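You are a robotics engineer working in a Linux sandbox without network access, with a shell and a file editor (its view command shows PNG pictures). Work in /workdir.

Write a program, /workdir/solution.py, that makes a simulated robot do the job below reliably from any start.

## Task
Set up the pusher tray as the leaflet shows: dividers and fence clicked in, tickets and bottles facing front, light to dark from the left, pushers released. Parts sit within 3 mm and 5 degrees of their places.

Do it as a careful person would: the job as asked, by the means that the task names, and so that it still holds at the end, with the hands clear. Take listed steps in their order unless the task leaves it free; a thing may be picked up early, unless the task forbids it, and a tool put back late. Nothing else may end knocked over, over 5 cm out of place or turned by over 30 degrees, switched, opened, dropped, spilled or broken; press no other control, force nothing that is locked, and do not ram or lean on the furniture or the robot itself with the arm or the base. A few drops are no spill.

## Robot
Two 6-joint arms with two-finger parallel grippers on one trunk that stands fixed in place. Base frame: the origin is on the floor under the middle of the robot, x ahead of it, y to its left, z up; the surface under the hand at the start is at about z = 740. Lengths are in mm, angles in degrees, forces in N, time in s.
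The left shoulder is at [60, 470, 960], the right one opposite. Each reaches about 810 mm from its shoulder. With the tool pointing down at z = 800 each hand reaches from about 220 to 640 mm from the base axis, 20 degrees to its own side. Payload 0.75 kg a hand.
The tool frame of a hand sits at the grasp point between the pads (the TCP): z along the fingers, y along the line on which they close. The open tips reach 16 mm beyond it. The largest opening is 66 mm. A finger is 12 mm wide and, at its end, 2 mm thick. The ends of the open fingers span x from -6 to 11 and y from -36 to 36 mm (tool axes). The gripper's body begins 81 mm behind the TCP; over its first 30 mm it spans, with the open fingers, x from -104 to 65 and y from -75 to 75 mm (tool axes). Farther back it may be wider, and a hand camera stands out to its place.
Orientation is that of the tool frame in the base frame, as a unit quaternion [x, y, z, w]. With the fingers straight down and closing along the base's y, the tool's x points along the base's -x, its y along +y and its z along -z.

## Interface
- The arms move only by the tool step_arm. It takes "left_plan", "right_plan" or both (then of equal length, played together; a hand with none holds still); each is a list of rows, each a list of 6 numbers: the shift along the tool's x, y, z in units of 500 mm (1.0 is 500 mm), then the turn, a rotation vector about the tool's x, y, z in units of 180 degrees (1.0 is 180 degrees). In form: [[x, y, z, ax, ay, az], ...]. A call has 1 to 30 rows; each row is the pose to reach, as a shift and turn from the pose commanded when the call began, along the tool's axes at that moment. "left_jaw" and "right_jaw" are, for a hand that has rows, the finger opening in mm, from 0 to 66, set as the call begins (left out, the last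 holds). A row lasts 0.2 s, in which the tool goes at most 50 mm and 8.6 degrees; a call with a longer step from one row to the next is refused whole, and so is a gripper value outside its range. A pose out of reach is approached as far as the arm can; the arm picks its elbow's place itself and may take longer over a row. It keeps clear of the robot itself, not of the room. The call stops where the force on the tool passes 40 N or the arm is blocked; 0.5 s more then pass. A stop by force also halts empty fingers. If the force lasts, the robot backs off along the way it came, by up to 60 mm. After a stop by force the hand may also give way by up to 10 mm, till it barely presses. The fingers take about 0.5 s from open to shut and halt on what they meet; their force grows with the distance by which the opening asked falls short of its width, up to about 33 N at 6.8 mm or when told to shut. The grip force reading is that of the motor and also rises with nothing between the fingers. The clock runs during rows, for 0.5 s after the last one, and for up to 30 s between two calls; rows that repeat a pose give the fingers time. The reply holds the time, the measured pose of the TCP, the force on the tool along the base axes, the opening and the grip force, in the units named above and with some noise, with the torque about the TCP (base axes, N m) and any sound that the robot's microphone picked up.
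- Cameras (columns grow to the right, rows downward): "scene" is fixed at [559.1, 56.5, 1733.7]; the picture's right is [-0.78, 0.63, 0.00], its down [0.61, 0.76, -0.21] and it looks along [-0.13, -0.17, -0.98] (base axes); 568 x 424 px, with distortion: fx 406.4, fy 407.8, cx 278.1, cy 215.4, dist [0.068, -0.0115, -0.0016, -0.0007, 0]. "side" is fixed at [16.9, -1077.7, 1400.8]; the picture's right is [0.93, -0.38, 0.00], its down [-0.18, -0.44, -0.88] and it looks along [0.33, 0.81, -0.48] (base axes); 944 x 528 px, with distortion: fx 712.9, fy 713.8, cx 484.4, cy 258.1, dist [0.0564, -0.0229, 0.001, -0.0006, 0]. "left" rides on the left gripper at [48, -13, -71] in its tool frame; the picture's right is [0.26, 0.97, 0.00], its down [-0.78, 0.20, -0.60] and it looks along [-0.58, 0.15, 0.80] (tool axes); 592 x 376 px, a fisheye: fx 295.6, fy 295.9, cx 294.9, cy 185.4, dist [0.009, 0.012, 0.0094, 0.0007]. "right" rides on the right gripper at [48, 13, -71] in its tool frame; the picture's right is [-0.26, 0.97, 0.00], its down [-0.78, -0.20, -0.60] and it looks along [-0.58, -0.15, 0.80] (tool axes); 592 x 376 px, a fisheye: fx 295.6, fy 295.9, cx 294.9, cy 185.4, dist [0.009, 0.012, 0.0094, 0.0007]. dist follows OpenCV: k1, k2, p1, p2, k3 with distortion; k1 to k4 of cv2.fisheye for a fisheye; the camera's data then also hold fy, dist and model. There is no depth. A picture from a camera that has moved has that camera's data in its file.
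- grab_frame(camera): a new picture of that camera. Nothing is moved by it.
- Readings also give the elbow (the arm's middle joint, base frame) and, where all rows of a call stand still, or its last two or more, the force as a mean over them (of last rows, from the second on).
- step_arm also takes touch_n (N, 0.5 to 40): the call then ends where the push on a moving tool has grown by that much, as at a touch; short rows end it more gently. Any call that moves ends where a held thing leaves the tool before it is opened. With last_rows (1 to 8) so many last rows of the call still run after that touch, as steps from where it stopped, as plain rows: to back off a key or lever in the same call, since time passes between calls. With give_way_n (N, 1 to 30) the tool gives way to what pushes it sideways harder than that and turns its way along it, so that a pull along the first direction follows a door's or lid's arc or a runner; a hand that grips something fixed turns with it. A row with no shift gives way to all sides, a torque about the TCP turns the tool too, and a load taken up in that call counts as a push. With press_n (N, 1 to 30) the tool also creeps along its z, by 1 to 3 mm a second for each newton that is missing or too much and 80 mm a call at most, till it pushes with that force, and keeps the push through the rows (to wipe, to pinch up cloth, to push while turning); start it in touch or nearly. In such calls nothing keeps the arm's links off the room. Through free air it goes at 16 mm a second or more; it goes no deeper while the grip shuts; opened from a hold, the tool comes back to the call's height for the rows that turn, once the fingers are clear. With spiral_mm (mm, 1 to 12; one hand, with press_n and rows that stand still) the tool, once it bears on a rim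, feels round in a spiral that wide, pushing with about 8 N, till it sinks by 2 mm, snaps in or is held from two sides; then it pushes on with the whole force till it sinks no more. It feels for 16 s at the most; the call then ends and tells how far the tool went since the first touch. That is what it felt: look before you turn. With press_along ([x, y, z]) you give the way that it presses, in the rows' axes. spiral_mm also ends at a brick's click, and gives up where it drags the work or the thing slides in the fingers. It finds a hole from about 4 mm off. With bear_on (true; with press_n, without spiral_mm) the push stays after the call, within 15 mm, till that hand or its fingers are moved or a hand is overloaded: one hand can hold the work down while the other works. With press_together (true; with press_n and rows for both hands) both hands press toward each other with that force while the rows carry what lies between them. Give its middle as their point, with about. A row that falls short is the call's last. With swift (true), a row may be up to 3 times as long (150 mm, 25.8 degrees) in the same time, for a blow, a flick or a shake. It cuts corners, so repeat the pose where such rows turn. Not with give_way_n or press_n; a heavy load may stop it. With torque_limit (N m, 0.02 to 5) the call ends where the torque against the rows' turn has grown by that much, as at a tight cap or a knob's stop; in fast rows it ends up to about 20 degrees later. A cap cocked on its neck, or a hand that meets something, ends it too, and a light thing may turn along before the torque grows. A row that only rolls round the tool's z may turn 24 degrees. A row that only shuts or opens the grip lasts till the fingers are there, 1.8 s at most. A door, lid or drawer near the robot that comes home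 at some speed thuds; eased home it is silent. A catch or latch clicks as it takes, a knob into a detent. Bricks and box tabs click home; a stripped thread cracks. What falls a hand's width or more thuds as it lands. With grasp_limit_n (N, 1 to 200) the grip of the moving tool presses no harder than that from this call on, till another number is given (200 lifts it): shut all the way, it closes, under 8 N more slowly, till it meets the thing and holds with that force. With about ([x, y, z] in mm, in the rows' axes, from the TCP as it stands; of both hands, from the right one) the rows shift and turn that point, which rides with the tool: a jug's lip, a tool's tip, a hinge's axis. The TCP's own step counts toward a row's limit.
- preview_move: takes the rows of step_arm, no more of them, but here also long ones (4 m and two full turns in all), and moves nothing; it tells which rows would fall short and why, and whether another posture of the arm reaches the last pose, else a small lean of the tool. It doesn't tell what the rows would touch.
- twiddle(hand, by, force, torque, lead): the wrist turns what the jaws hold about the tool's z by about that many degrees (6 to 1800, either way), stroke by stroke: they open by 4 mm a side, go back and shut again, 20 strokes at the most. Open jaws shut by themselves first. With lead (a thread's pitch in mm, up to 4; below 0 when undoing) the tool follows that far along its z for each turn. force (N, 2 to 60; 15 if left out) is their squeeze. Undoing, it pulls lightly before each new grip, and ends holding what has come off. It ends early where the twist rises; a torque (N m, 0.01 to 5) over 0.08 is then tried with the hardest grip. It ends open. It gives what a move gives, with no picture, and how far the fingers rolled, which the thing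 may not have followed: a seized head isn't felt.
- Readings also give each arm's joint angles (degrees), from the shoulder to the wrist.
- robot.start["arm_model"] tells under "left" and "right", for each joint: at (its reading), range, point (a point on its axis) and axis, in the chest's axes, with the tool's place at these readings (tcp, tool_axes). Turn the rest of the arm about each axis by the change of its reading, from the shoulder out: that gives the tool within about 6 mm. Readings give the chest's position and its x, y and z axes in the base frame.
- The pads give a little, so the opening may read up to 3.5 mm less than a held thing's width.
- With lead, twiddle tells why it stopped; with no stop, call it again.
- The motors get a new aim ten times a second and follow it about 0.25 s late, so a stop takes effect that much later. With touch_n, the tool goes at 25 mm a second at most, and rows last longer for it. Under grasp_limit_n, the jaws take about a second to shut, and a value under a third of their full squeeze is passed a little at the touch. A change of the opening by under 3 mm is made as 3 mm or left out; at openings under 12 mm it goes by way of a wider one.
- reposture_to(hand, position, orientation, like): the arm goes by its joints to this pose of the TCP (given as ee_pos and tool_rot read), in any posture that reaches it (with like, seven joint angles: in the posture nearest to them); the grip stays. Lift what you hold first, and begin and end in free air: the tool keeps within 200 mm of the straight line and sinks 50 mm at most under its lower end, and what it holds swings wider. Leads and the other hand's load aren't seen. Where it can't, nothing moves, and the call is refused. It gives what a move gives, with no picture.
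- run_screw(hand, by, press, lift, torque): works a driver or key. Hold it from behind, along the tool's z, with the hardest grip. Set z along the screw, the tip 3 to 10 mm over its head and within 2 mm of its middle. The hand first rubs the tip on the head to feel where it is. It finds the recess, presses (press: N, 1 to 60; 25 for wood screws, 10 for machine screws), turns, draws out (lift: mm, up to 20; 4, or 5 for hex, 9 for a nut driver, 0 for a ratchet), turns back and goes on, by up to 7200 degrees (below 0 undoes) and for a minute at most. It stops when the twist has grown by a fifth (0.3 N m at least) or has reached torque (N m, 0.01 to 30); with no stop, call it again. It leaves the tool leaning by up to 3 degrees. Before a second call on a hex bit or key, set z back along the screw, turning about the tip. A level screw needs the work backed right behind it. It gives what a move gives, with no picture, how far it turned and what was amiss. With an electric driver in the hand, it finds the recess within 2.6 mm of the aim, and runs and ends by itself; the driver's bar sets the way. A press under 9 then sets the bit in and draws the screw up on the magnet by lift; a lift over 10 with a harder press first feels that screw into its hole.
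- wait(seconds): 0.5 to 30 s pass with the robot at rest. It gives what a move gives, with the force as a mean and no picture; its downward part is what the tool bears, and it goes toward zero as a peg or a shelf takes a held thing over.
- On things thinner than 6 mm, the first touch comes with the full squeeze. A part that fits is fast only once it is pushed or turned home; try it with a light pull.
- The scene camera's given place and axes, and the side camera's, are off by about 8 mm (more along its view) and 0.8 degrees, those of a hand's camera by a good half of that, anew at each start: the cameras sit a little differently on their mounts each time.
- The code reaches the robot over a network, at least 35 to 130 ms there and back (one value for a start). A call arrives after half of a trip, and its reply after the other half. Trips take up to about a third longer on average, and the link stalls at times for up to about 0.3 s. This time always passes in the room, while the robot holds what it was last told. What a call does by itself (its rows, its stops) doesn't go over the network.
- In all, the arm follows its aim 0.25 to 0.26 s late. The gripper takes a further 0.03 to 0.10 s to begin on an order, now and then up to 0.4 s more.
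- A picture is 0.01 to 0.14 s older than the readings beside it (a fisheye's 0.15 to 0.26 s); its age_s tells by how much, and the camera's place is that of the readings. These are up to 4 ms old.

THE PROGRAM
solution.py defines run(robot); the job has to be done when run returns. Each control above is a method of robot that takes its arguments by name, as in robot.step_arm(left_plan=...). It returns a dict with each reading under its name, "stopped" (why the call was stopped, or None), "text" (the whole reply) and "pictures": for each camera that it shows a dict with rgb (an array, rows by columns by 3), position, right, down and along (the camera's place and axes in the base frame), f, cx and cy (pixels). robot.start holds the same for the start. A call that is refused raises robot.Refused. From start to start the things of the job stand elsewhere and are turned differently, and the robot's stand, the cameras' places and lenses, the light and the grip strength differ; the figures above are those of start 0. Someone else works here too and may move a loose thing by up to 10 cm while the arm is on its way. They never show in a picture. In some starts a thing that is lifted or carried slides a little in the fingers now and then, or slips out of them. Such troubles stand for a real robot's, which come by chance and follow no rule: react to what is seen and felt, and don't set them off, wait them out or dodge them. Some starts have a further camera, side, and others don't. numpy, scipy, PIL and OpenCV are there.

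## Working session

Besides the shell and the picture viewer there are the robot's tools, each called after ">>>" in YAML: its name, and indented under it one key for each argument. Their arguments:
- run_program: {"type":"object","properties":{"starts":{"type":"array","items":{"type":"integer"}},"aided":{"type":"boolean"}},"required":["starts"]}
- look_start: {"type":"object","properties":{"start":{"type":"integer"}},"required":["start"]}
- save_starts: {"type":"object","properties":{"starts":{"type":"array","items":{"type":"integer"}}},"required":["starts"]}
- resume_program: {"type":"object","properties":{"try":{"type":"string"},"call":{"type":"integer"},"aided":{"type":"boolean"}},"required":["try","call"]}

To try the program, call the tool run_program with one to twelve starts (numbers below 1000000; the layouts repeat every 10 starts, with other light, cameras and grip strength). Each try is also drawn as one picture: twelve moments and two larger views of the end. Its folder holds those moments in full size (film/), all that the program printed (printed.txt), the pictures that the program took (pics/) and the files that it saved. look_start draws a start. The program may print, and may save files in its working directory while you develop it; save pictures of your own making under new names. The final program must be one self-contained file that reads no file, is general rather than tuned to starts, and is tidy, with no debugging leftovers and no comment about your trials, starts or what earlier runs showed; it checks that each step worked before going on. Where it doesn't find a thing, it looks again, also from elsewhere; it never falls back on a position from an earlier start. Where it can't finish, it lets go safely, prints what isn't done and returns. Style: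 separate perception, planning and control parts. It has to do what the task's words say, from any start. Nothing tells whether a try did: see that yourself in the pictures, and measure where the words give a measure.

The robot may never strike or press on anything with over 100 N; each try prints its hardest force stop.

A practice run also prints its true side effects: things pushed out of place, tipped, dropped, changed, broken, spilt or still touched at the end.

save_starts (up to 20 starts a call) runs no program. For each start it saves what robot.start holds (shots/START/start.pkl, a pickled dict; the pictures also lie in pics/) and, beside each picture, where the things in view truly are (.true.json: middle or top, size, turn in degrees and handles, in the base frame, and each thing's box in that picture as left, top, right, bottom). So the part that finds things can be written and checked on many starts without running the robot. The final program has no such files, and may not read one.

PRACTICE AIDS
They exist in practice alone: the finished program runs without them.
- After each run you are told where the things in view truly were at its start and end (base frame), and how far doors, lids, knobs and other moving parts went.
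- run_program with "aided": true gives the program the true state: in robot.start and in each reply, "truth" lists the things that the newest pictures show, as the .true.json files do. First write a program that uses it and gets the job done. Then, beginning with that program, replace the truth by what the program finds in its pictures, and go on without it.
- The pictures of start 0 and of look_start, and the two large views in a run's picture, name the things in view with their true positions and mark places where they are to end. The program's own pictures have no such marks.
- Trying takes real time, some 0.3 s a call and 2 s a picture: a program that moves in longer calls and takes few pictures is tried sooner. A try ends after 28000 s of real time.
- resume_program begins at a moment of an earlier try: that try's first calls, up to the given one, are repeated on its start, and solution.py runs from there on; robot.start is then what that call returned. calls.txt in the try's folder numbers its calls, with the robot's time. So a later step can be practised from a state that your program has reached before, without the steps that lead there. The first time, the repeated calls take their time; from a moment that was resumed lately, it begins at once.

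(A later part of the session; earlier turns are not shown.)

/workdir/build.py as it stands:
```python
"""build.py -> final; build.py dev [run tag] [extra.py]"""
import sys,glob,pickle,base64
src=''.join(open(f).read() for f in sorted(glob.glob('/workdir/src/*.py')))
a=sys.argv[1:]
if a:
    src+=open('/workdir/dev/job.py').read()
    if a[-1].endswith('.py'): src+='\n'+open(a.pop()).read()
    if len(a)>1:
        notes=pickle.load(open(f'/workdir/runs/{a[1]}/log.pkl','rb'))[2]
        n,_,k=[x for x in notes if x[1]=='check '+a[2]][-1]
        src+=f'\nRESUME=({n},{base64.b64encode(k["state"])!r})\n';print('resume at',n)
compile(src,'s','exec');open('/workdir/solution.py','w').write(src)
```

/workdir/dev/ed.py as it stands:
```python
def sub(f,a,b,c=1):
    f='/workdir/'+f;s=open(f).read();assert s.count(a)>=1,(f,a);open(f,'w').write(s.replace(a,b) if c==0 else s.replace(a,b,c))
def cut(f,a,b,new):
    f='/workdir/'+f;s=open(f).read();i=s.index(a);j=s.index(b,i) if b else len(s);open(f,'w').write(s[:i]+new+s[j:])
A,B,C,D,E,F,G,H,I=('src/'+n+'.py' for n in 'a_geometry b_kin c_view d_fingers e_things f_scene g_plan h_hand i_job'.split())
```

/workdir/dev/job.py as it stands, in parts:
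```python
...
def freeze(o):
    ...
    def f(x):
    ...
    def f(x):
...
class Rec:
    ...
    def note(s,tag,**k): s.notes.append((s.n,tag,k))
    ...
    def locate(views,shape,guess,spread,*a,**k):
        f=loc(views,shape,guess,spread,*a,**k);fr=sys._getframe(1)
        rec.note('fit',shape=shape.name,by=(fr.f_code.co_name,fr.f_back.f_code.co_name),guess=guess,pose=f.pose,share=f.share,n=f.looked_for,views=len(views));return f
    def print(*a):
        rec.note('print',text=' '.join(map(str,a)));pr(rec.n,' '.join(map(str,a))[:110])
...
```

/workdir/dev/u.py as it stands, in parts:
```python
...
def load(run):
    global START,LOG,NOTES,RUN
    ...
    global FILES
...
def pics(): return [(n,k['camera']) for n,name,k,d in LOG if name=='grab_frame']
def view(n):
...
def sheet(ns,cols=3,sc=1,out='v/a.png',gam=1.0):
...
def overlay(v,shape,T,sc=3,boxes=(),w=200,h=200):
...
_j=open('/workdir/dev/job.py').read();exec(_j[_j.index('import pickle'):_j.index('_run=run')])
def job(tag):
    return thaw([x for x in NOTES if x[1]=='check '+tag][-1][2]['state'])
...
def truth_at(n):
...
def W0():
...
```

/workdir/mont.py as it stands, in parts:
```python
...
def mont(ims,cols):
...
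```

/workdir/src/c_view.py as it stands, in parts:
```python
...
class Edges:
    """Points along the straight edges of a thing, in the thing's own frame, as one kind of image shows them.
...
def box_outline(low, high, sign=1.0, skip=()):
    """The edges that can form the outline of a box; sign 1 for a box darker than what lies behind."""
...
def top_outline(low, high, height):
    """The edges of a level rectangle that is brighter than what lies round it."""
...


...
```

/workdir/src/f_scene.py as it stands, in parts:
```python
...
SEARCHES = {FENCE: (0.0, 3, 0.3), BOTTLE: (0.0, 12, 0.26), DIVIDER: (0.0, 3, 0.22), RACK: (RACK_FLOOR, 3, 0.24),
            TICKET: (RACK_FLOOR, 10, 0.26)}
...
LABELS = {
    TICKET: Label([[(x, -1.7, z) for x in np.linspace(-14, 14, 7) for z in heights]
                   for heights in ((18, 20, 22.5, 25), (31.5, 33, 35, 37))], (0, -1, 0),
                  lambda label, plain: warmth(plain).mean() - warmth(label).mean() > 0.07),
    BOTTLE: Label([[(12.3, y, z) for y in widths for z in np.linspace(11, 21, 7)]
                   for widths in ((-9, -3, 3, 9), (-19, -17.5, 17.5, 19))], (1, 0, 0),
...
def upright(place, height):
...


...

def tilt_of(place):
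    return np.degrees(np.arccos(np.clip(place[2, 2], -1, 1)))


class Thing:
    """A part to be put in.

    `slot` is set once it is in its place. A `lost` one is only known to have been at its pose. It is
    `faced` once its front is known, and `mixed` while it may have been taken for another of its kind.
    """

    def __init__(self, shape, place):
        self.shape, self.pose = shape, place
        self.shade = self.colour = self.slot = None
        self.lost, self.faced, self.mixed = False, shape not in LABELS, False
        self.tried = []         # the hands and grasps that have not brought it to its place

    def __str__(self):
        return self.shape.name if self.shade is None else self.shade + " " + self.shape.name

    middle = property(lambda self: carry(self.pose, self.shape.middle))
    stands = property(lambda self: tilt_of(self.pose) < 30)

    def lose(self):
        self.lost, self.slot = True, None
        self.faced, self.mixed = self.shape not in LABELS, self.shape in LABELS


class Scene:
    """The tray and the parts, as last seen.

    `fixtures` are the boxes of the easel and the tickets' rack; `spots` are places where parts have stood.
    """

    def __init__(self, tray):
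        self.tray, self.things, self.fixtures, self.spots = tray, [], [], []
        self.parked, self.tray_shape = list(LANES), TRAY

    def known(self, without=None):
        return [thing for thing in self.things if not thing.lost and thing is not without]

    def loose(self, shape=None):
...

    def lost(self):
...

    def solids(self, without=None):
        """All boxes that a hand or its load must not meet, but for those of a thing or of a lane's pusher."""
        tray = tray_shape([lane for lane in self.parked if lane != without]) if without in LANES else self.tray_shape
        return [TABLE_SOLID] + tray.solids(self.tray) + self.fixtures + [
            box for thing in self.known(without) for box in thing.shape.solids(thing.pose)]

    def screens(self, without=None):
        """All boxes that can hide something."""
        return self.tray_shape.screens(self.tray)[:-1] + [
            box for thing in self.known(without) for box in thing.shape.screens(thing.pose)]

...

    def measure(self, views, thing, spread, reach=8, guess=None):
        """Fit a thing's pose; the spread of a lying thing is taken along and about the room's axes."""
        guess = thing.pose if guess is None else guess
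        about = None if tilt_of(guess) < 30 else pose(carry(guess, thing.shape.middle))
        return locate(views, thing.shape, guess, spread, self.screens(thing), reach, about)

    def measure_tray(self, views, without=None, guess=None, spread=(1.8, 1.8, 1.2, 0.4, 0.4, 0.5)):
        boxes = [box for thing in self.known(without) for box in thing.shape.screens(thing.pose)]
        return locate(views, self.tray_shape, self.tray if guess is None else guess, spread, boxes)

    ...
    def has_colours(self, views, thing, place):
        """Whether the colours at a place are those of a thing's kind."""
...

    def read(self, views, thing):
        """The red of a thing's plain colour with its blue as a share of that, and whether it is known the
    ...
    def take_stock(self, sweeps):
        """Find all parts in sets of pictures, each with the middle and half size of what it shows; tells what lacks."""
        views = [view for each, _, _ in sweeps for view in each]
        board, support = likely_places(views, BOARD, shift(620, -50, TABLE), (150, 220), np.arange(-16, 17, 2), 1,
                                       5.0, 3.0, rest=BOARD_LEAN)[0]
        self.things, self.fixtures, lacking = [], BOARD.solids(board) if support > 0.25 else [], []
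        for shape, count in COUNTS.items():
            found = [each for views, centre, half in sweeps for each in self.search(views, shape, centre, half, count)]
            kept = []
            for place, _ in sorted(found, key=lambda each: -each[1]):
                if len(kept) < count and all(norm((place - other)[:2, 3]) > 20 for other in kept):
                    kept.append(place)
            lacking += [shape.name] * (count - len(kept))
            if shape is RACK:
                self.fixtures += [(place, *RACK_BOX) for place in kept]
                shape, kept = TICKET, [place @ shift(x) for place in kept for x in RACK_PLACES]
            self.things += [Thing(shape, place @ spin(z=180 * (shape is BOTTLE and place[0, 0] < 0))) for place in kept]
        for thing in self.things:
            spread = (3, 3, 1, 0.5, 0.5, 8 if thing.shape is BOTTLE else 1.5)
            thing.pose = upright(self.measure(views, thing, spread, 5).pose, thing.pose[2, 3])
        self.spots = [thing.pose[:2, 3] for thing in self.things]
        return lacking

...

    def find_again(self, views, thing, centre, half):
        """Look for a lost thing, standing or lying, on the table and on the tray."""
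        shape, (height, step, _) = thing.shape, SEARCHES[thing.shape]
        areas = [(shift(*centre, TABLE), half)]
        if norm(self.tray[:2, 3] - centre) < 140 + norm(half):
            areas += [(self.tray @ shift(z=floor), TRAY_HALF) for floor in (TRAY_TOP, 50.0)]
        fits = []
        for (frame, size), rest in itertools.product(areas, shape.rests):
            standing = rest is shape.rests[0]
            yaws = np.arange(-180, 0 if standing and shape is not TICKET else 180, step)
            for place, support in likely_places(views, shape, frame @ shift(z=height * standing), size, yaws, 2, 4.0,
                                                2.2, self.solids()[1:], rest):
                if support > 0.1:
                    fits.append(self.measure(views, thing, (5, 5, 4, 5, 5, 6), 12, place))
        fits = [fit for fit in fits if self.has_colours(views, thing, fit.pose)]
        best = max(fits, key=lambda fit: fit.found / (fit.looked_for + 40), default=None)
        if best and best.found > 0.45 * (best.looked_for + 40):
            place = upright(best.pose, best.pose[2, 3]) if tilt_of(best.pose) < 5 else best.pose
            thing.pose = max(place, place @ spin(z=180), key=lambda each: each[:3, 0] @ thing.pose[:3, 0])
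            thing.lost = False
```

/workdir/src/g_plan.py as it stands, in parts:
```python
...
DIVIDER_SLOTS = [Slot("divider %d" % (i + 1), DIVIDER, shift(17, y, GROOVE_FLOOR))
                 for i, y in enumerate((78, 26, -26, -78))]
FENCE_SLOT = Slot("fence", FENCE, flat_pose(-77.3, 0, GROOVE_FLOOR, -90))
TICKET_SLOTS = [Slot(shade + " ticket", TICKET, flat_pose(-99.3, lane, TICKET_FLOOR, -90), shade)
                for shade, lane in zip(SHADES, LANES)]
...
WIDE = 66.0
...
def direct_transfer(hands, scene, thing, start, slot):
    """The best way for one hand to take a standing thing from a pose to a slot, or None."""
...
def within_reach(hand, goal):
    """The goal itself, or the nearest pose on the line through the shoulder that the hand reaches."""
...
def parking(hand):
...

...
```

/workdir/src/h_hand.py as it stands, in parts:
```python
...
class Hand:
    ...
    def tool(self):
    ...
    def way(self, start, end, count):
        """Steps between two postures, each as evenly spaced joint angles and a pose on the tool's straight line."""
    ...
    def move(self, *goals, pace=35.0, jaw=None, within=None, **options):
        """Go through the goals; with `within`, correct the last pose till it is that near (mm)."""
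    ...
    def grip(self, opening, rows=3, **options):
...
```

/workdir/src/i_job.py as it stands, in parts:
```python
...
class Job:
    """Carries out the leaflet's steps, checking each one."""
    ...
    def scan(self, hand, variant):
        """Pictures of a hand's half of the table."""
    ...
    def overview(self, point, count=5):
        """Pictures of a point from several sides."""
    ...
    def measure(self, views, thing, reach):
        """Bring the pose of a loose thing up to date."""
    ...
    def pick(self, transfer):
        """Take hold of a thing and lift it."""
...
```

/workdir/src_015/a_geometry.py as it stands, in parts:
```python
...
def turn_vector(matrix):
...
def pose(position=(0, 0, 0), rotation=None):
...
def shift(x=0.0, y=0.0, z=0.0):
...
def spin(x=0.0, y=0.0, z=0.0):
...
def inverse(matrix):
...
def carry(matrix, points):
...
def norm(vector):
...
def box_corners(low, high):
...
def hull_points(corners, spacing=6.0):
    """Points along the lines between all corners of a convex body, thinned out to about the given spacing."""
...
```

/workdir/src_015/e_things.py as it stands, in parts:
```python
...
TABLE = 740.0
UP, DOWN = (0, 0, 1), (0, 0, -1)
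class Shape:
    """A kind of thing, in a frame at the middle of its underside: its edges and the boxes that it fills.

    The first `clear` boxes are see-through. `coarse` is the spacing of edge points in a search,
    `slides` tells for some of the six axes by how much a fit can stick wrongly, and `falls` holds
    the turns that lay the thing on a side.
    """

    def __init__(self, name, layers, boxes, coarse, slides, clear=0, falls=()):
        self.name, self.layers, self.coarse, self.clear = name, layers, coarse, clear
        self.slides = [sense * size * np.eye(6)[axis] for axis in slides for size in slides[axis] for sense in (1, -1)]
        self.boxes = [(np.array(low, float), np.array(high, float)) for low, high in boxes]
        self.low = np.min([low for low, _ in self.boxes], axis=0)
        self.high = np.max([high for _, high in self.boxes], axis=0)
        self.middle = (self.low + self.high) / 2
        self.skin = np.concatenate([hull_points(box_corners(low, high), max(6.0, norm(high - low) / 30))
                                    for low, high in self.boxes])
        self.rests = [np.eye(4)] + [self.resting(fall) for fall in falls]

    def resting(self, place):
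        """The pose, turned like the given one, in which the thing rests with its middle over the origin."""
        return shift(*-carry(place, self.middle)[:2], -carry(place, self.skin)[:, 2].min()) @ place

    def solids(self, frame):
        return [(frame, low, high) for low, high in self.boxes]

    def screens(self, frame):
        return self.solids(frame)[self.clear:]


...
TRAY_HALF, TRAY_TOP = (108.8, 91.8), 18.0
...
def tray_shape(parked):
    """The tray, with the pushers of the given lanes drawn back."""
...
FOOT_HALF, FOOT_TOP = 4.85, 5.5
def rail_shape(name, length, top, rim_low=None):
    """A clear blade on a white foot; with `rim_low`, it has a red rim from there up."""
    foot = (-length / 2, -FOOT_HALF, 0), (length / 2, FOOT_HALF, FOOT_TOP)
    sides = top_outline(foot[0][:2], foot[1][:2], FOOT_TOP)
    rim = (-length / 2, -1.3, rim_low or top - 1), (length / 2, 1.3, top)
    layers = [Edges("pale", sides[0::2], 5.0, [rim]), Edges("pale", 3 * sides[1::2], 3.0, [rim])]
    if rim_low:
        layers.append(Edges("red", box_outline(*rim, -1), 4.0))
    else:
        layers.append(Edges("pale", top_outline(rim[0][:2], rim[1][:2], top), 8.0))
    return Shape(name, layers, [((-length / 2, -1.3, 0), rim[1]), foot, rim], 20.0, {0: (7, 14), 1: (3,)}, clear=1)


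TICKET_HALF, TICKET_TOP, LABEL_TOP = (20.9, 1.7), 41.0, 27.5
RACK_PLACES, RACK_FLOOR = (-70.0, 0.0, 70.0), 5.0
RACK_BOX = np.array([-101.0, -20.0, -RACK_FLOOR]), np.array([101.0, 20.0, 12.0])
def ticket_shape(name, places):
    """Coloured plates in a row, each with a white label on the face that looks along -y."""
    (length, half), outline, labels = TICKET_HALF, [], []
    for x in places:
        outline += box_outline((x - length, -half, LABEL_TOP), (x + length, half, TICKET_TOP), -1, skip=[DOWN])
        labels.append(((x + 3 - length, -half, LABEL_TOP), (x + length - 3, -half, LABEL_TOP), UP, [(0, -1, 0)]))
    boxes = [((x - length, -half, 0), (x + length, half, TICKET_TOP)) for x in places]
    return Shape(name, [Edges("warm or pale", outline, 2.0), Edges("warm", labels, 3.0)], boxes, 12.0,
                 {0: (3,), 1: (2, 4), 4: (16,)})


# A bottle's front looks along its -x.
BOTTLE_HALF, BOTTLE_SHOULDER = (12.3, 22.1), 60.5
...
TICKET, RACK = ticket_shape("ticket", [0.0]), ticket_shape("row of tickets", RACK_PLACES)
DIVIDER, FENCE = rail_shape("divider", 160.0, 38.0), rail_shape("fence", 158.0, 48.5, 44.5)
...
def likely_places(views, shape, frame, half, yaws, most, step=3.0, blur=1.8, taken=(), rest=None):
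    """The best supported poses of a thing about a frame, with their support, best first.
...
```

View /workdir/v/a.png

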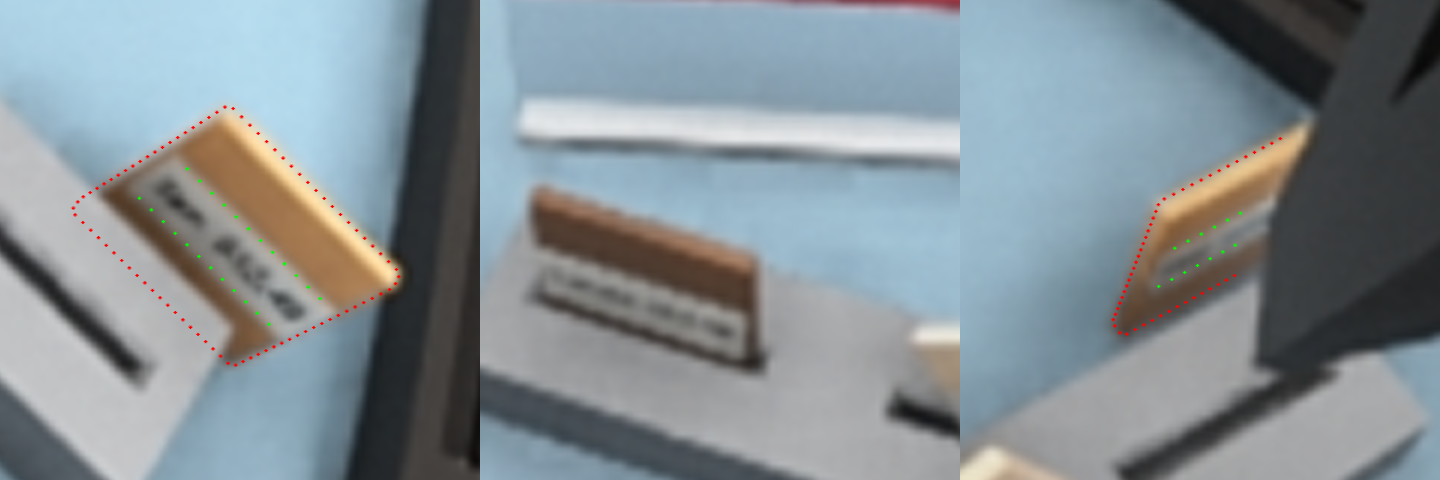

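```bash
cd /workdir && cat > dev/x3.py <<'X'
def drop(J,thing,slot,up,roll,move=(0,0)):
    t=direct_transfer([J.hands[0]],J.scene,thing,thing.pose,slot);h=t.hand
    J.pick(t);h.move(shift(z=up-25)@h.tool,pace=10.)
    P=h.tool@inverse(h.grasp)
    h.move(within_reach(h,shift(*move,0)@P@spin(x=roll)@h.grasp),pace=10.)
    thing.pose=h.tool@inverse(h.grasp)
    h.load=None;h.grip(30.);thing.lose();h.move(within_reach(h,shift(z=70)@h.tool))
    print('dropped',thing,h.tool[:3,3].round())
def experiment(rb):
    J=Job(rb);S=J.scene
    D=sorted(S.loose(DIVIDER),key=lambda t:t.pose[1,3]);T=S.loose(TICKET)
    drop(J,D[0],DIVIDER_SLOTS[0],40,30);drop(J,D[3],DIVIDER_SLOTS[0],40,-30)
    drop(J,S.loose(FENCE)[0],FENCE_SLOT,40,-25)
    drop(J,T[0],TICKET_SLOTS[0],40,25,(-10,90));drop(J,T[1],TICKET_SLOTS[0],40,-20,(0,0));drop(J,T[2],TICKET_SLOTS[0],40,-25,(70,-10))
    h=J.hands[0];h.move(parking(h),jaw=WIDE)
    rb.note('check dropped',state=freeze(J))
    J.overview(np.array([520,180,760.]));J.overview(np.array([350,170,760.]));J.scan(h,0)
X
python3 build.py dev 015_start55 'divider 4' dev/x3.py
```

```text
resume at 74
```

>>> resume_program:
  try: "015_start55"
  call: 74
  aided: true

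```text
start 55: the program ran to its end; ended at 332 s after 112 calls; force stops 0; side effects: none; picture: runs/017_start55/film.png
truly, at the start (base frame, mm): pusher tray middle [406.0, -64.0, 749.0], turned -82.0 degrees; ivory price ticket middle [316.0, 162.0, 766.0], turned -97.0 degrees; flat ivory foundation bottle middle [333.0, -217.0, 787.0], turned -59.0 degrees; flat ivory foundation bottle middle [435.0, -412.0, 787.0], turned -80.0 degrees; flat ivory foundation bottle middle [473.0, -318.0, 787.0], turned -81.0 degrees; tan price ticket middle [308.0, 93.0, 766.0], turned -97.0 degrees; flat tan foundation bottle middle [347.0, -315.0, 787.0], turned -121.0 degrees; flat tan foundation bottle middle [430.0, -217.0, 787.0], turned -91.0 degrees; flat tan foundation bottle middle [494.0, -390.0, 787.0], turned -73.0 degrees; cocoa price ticket middle [324.0, 232.0, 766.0], turned -97.0 degrees; flat cocoa foundation bottle middle [276.0, -282.0, 787.0], turned -82.0 degrees; flat cocoa foundation bottle middle [408.0, -342.0, 787.0], turned -80.0 degrees; flat cocoa foundation bottle middle [484.0, -213.0, 787.0], turned -92.0 degrees; lane divider middle [561.0, 278.0, 759.0], turned -67.0 degrees; lane divider middle [542.0, 199.0, 759.0], turned -91.0 degrees; lane divider middle [540.0, 149.0, 759.0], turned -89.0 degrees
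truly, at the end (base frame, mm): pusher tray middle [406.0, -64.0, 749.0], turned -82.0 degrees; ivory price ticket middle [338.0, 213.0, 760.0], turned -75.0 degrees; flat ivory foundation bottle middle [333.0, -217.0, 787.0], turned -59.0 degrees; flat ivory foundation bottle middle [435.0, -412.0, 787.0], turned -80.0 degrees; flat ivory foundation bottle middle [473.0, -318.0, 787.0], turned -81.0 degrees; tan price ticket middle [441.0, 73.0, 742.0], turned -113.0 degrees; flat tan foundation bottle middle [347.0, -315.0, 787.0], turned -121.0 degrees; flat tan foundation bottle middle [430.0, -217.0, 787.0], turned -91.0 degrees; flat tan foundation bottle middle [494.0, -390.0, 787.0], turned -73.0 degrees; cocoa price ticket middle [276.0, 314.0, 742.0], turned -86.0 degrees; flat cocoa foundation bottle middle [276.0, -282.0, 787.0], turned -82.0 degrees; flat cocoa foundation bottle middle [408.0, -342.0, 787.0], turned -80.0 degrees; flat cocoa foundation bottle middle [484.0, -213.0, 787.0], turned -92.0 degrees; lane divider middle [543.0, 304.0, 744.0], turned 109.0 degrees; lane divider middle [542.0, 199.0, 759.0], turned -91.0 degrees; lane divider middle [540.0, 148.0, 759.0], turned -89.0 degrees
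88 dropped divider [528. 127. 883.]
101 dropped divider [553. 273. 884.]
114 dropped fence [408. 206. 893.]
127 dropped cocoa ticket [319. 311. 895.]
140 dropped ivory ticket [330. 163. 898.]
153 dropped tan ticket [394.  85. 902.]
calls 186 cpu 5
```

```bash
cd /workdir && python3 - <<'X'
exec(open('/workdir/dev/u.py').read())
load('017_start55');ns=[n for n,c in pics() if n>154];print(ns)
sheet([ns[0],ns[2],ns[4],ns[5],ns[7],ns[9]],3,1)
X
```

```text
[156, 158, 160, 163, 165, 167, 169, 171, 174, 176, 178, 180, 182, 184, 186]
```

View /workdir/v/a.png

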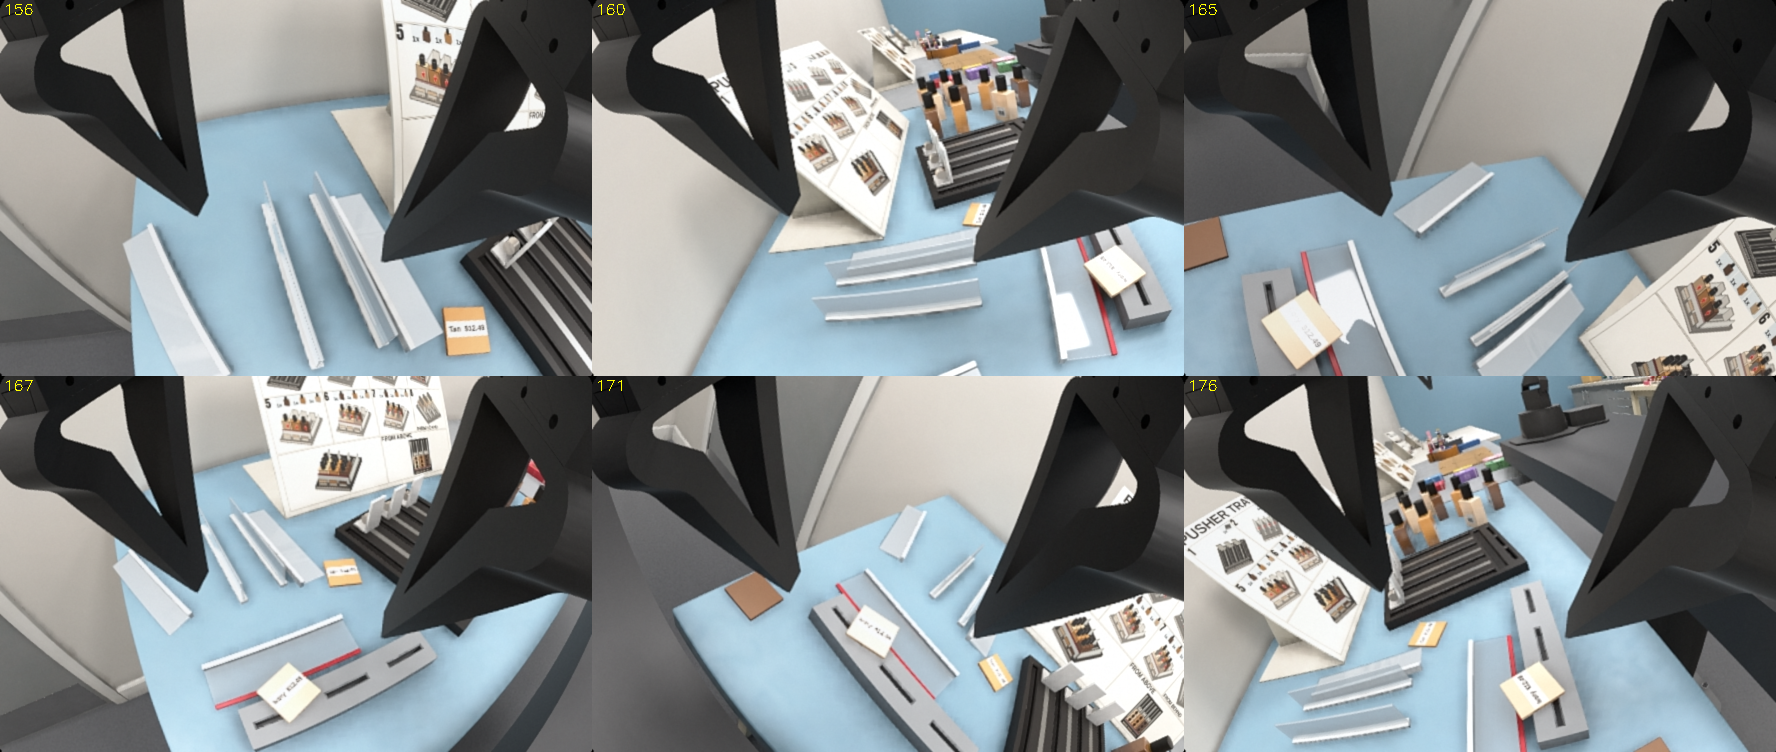

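```bash
cd /workdir && PYTHONPATH=dev python3 - <<'X'
from ed import *
# ---- shapes
cut(E,'''    The first `clear` boxes''','''    def resting(self''','''    The first `clear` boxes are see-through. `coarse` is the spacing of edge points in a search, and
    `slides` tells for some of the six axes by how much a fit can stick wrongly. `falls` holds turns
    in which the thing may come to rest, and `twins` turns about its middle that leave its form alike.
    `whole` is the same kind with the edges that it shows when it doesn't stand in its usual way.
    """

    def __init__(self, name, layers, boxes, coarse, slides, clear=0, falls=(), twins=(), whole=None):
        self.name, self.layers, self.coarse, self.clear = name, layers, coarse, clear
        self.slides = [sense * size * np.eye(6)[axis] for axis in slides for size in slides[axis] for sense in (1, -1)]
        self.boxes = [(np.array(low, float), np.array(high, float)) for low, high in boxes]
        self.low = np.min([low for low, _ in self.boxes], axis=0)
        self.high = np.max([high for _, high in self.boxes], axis=0)
        self.middle = (self.low + self.high) / 2
        self.skin = np.concatenate([hull_points(box_corners(low, high), max(6.0, norm(high - low) / 30))
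                                    for low, high in self.boxes])
        self.rests = [np.eye(4)] + [self.resting(fall) for fall in falls]
        self.twins = [pose(self.middle) @ twin @ pose(-self.middle) @ spin(z=flip)
                      for twin in (np.eye(4), *twins) for flip in (0, 180)]
        self.whole = copy.copy(self)
        self.whole.layers = whole or layers

''')
cut(E,'''    if rim_low:
        layers.append''','''TICKET_HALF, TICKET_TOP''','''    blade = (-length / 2, -1.3, FOOT_TOP), (length / 2, 1.3, top)
    whole = [Edges("pale", box_outline(*foot, -1), 5.0)]
    if rim_low:
        layers.append(Edges("red", box_outline(*rim, -1), 4.0))
        whole.append(layers[-1])
    else:
        layers.append(Edges("pale", top_outline(rim[0][:2], rim[1][:2], top), 8.0))
        whole.append(Edges("pale", box_outline(*blade, -1, skip=[DOWN]), 4.0, [foot]))
    fall = spin(x=90 + np.degrees(np.arctan2(FOOT_HALF - 1.3, top - FOOT_TOP)))
    return Shape(name, layers, [blade, foot, rim], 20.0, {0: (7, 14), 1: (3,)}, 1, [fall], whole=whole)


''')
sub(E,'TICKET_HALF, TICKET_TOP, LABEL_TOP = (20.9, 1.7), 41.0, 27.5','TICKET_HALF, TICKET_TOP, LABEL_LOW, LABEL_TOP = (20.9, 1.7), 41.0, 14.5, 27.5')
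cut(E,'''    (length, half), outline, labels = TICKET_HALF''','''# A bottle's front''','''    length, half = TICKET_HALF

    def band(rim, label, outward):
        low, high = sorted((rim, label))
        outline = [edge for x in places for edge in
                   box_outline((x - length, -half, low), (x + length, half, high), -1, skip=[-np.array(outward)])]
        borders = [((x + 3 - length, -half, label), (x + length - 3, -half, label), outward, [(0, -1, 0)])
                   for x in places]
        return [Edges("warm or pale", outline, 2.0), Edges("warm", borders, 3.0)]

    upper, lower = band(TICKET_TOP, LABEL_TOP, UP), band(0.0, LABEL_LOW, DOWN)
    boxes = [((x - length, -half, 0), (x + length, half, TICKET_TOP)) for x in places]
    return Shape(name, upper, boxes, 12.0, {0: (3,), 1: (2, 4), 4: (16,)},
                 falls=[spin(x=angle) for angle in (90, -90, 45, -45)] + [spin(y=24), spin(y=-24)],
                 twins=[spin(y=angle) for angle in (90, 180, 270)], whole=upper + lower)


''')
# ---- scene
sub(F,'''def tilt_of(place):
    return np.degrees(np.arccos(np.clip(place[2, 2], -1, 1)))
''','''def tilt_of(place):
    return np.degrees(np.arccos(np.clip(place[2, 2], -1, 1)))


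def evidence(fit):
    """How strongly the pictures speak for a fitted pose."""
    return (fit.found - 0.45 * (fit.looked_for + 40)) / np.sqrt(fit.looked_for + 40)
''')
sub(F,'tilt_of(self.pose) < 30)','tilt_of(self.pose) < 45)')
sub(F,'''    `fixtures` are the boxes of the easel and the tickets' rack; `spots` are places where parts have stood.
''','''    `fixtures` are the boxes of the easel and the tickets' rack, and `holder` those of a hand that holds
    a part out to the other. `spots` are places where parts have stood, and `ledges` are the frames and
    half sizes of raised areas on which a part can come to lie.
''')
sub(F,'''        self.tray, self.things, self.fixtures, self.spots = tray, [], [], []
''','''        self.tray, self.things, self.fixtures, self.holder, self.spots, self.ledges = tray, [], [], [], [], []
''')
sub(F,'''tray.solids(self.tray) + self.fixtures + [''','''tray.solids(self.tray) + self.fixtures + self.holder + [''')
sub(F,'''        """All boxes that can hide something."""
        return self.tray_shape.screens(self.tray)[:-1] + [
            box for thing in self.known(without) for box in thing.shape.screens(thing.pose)]''','''        """All boxes that can hide a thing. The tray's base doesn't hide the feet of rails in its grooves."""
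        tray = self.tray_shape.screens(self.tray)[:None if without.shape in LABELS else -1]
        return tray + self.fixtures + self.holder + [
            box for thing in self.known(without) for box in thing.shape.screens(thing.pose)]''')
sub(F,'def screens(self, without=None):','def screens(self, without):')
cut(F,'''    def measure(self, views, thing, spread''','''    def measure_tray(''','''    def measure(self, views, thing, spread, reach=8, guess=None, whole=False):
        """Fit a thing's pose; the spread of a lying thing is taken along and about the room's axes."""
        guess = thing.pose if guess is None else guess
        about = None if tilt_of(guess) < 30 else pose(carry(guess, thing.shape.middle))
        shape = thing.shape.whole if whole or tilt_of(guess) > 10 else thing.shape
        return locate(views, shape, guess, spread, self.screens(thing), reach, about)

''')
sub(F,'''                self.fixtures += [(place, *RACK_BOX) for place in kept]
''','''                self.fixtures += [(place, *RACK_BOX) for place in kept]
                self.ledges = [(place @ shift(z=RACK_BOX[1][2]), RACK_BOX[1][:2] + 10) for place in kept]
''')
i=open(F).read().index('    def find_again(');s=open(F).read()[:i]
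open(F,'w').write(s+'''    def find_again(self, views, thing, centre, half):
        """Look for a lost thing, standing or lying, on the table, the rack and the tray."""
        shape, step = thing.shape, SEARCHES[thing.shape][1]
        raised = self.ledges + [(self.tray @ shift(z=floor), TRAY_HALF) for floor in (TRAY_TOP, 50.0)]
        areas = [(shift(*centre, TABLE), half)] + [area for area in raised
                                                   if norm(area[0][:2, 3] - centre) < 140 + norm(half)]
        fits = []
        for (frame, size), rest in itertools.product(areas, shape.rests):
            standing = rest is shape.rests[0] and shape is not TICKET
            for place, support in likely_places(views, shape if standing else shape.whole, frame, size,
                                                np.arange(-180, 0 if standing else 180, step), 2, 4.0, 2.2,
                                                self.solids()[1:] if shape is not TICKET else (), rest):
                if support > 0.1:
                    fits.append(self.measure(views, thing, (5, 5, 4, 8, 8, 6), 12, place, not standing))
        fits = [fit for fit in fits if evidence(fit) > 0 and self.has_colours(views, thing, fit.pose)
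                and all(norm(carry(fit.pose, shape.middle) - other.middle) > 12 for other in self.known())]
        if fits:
            thing.pose, thing.lost = self.likeliest_twin(views, thing, max(fits, key=evidence).pose), False

    def likeliest_twin(self, views, thing, place):
        """Of the poses that look like the given one, that in which a thing has least turned its length."""
        places = [place @ twin for twin in thing.shape.twins]
        if thing.shape is TICKET:
            fits = [self.measure(views, thing, (2, 2, 2, 3, 3, 3), 3, each, True) for each in places]
            places = [fit.pose for fit in fits if evidence(fit) > max(map(evidence, fits)) - 0.8]
        place = max(places, key=lambda each: each[:3, 0] @ thing.pose[:3, 0] + 2 * each[2, 2])
        return upright(place, place[2, 3]) if tilt_of(place) < 5 else place
''')
X
cat > dev/n7.py <<'X'
exec(open('/workdir/dev/u.py').read())
load(sys.argv[1]);j=job('dropped');S=j.scene;W=W0();S.holder=[];S.ledges=[(S.fixtures[1][0]@shift(z=12),RACK_BOX[1][:2]+10)]
n0=[x[0] for x in NOTES if x[1]=='check dropped'][0];ns=[n for n,c in pics() if n>n0];V=[view(n) for n in ns];ims=[]
m=S.measure;F=[]
def mm(*a,**k): f=m(*a,**k);F.append(f);return f
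S.measure=mm
for t in S.lost():
    vs=V[:5] if t.shape is DIVIDER else V[5:10];t0=time.time();old=t.pose;F.clear()
    S.find_again(vs,t,t.middle[:2],(140,140))
    print(t,'LOST' if t.lost else '',t.middle.round(),'x',t.pose[:3,0],'z',t.pose[:3,2],'turned',round(norm(turn_vector(inverse(old)@t.pose))),round(time.time()-t0),'s')
    tw=F[-8:] if t.shape is TICKET and not t.lost else []
    print('    ',[(carry(f.pose,t.shape.middle).round().astype(int).tolist(),round(tilt_of(f.pose)),round(f.share,2),round(evidence(f),1)) for f in sorted(F[:len(F)-len(tw)],key=evidence)[::-1][:5]],[round(evidence(f),1) for f in tw])
    v=max(vs,key=lambda v:m([v],t,(1,1,1,1,1,1),3).looked_for);ims.append(overlay(v,t.shape.whole,t.pose,2.5,w=230,h=160))
cv2.imwrite('v/a.png',mont(ims,3))
print([(t['name'][:5],t['centre']) for t in truth_at(9999) if 'ticket' in t['name'] or 'div' in t['name']])
X
sed -i 's/^def job(tag):/def job(tag):\n    return fix(_job(tag))\ndef fix(j):\n    if j.scene and not hasattr(j.scene,"holder"): j.scene.holder=[];j.scene.ledges=[(f[0]@shift(z=12),RACK_BOX[1][:2]+10) for f in j.scene.fixtures[1:]]\n    return j\ndef _job(tag):/' dev/u.py
python3 dev/n7.py 017_start55 2>&1 | sed 's/np.float64//g'
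```

```text
fence LOST [398. 206. 803.] x [ 0.17 -0.98 -0.  ] z [0.41 0.07 0.91] turned 0 68 s
     [([374, 201, 744], 92, 0.48, (-0.0)), ([413, -10, 776], 8, 0.42, (-1.5)), ([420, -61, 776], 6, 0.42, (-1.5)), ([528, 126, 765], 23, 0.35, (-3.1)), ([541, 172, 738], 90, 0.31, (-3.2))] []
divider  [528. 120. 742.] x [ 1.    0.04 -0.01] z [ 0.03 -0.99 -0.14] turned 68 56 s
     [([528, 120, 742], 98, 0.69, (4.7)), ([416, -7, 773], 10, 0.73, (3.3)), ([413, 15, 763], 102, 0.69, (2.8)), ([423, -57, 773], 7, 0.64, (1.9)), ([418, -20, 761], 101, 0.55, (0.4))] []
divider  [544. 308. 741.] x [-0.94 -0.33  0.  ] z [-0.32  0.93 -0.16] turned 129 27 s
     [([544, 308, 741], 99, 0.66, (3.3)), ([448, 150, 758], 1, 0.42, (-1.4)), ([313, 157, 760], 98, 0.42, (-1.6)), ([547, 293, 763], 9, 0.4, (-1.9)), ([339, 155, 776], 2, 0.32, (-2.8))] []
cocoa ticket  [338. 216. 760.] x [ 0.27 -0.96 -0.04] z [-0.96 -0.27 -0.01] turned 68 44 s
     [([338, 216, 760], 90, 0.92, (7.6)), ([338, 216, 760], 89, 0.81, (6.9)), ([275, 317, 742], 93, 0.81, (3.5)), ([378, 259, 744], 91, 0.66, (2.3)), ([275, 317, 742], 93, 0.61, (1.4))] [(7.9), (6.6), (8.4), (5.0), (8.1), (5.9), (8.4), (4.9)]
ivory ticket  [441.  77. 742.] x [-0.4  -0.92 -0.01] z [-0.92  0.39  0.03] turned 109 95 s
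     [([441, 77, 742], 91, 0.97, (8.3)), ([441, 77, 742], 91, 0.85, (7.6)), ([338, 216, 760], 90, 0.92, (7.3)), ([338, 216, 760], 89, 0.78, (5.9)), ([426, 85, 761], 6, 0.52, (0.3))] [(8.3), (7.7), (8.0), (4.7), (8.3), (7.5), (8.1), (4.8)]
tan ticket  [426.  86. 762.] x [ 0.45  0.89 -0.09] z [0.1  0.05 0.99] turned 159 93 s
     [([441, 77, 742], 88, 0.96, (7.6)), ([338, 216, 760], 90, 0.92, (7.3)), ([441, 77, 742], 88, 0.84, (7.0)), ([338, 216, 760], 89, 0.78, (5.9)), ([426, 85, 761], 6, 0.51, (0.1))] [(-0.1), (-2.2), (-1.2), (-3.2), (0.0), (-1.8), (-1.5), (-3.6)]
[('ivory', [338.0, 213.0, 760.0]), ('tan p', [441.0, 73.0, 742.0]), ('cocoa', [276.0, 314.0, 742.0]), ('lane ', [543.0, 304.0, 744.0]), ('lane ', [542.0, 199.0, 759.0]), ('lane ', [540.0, 148.0, 759.0])]
```

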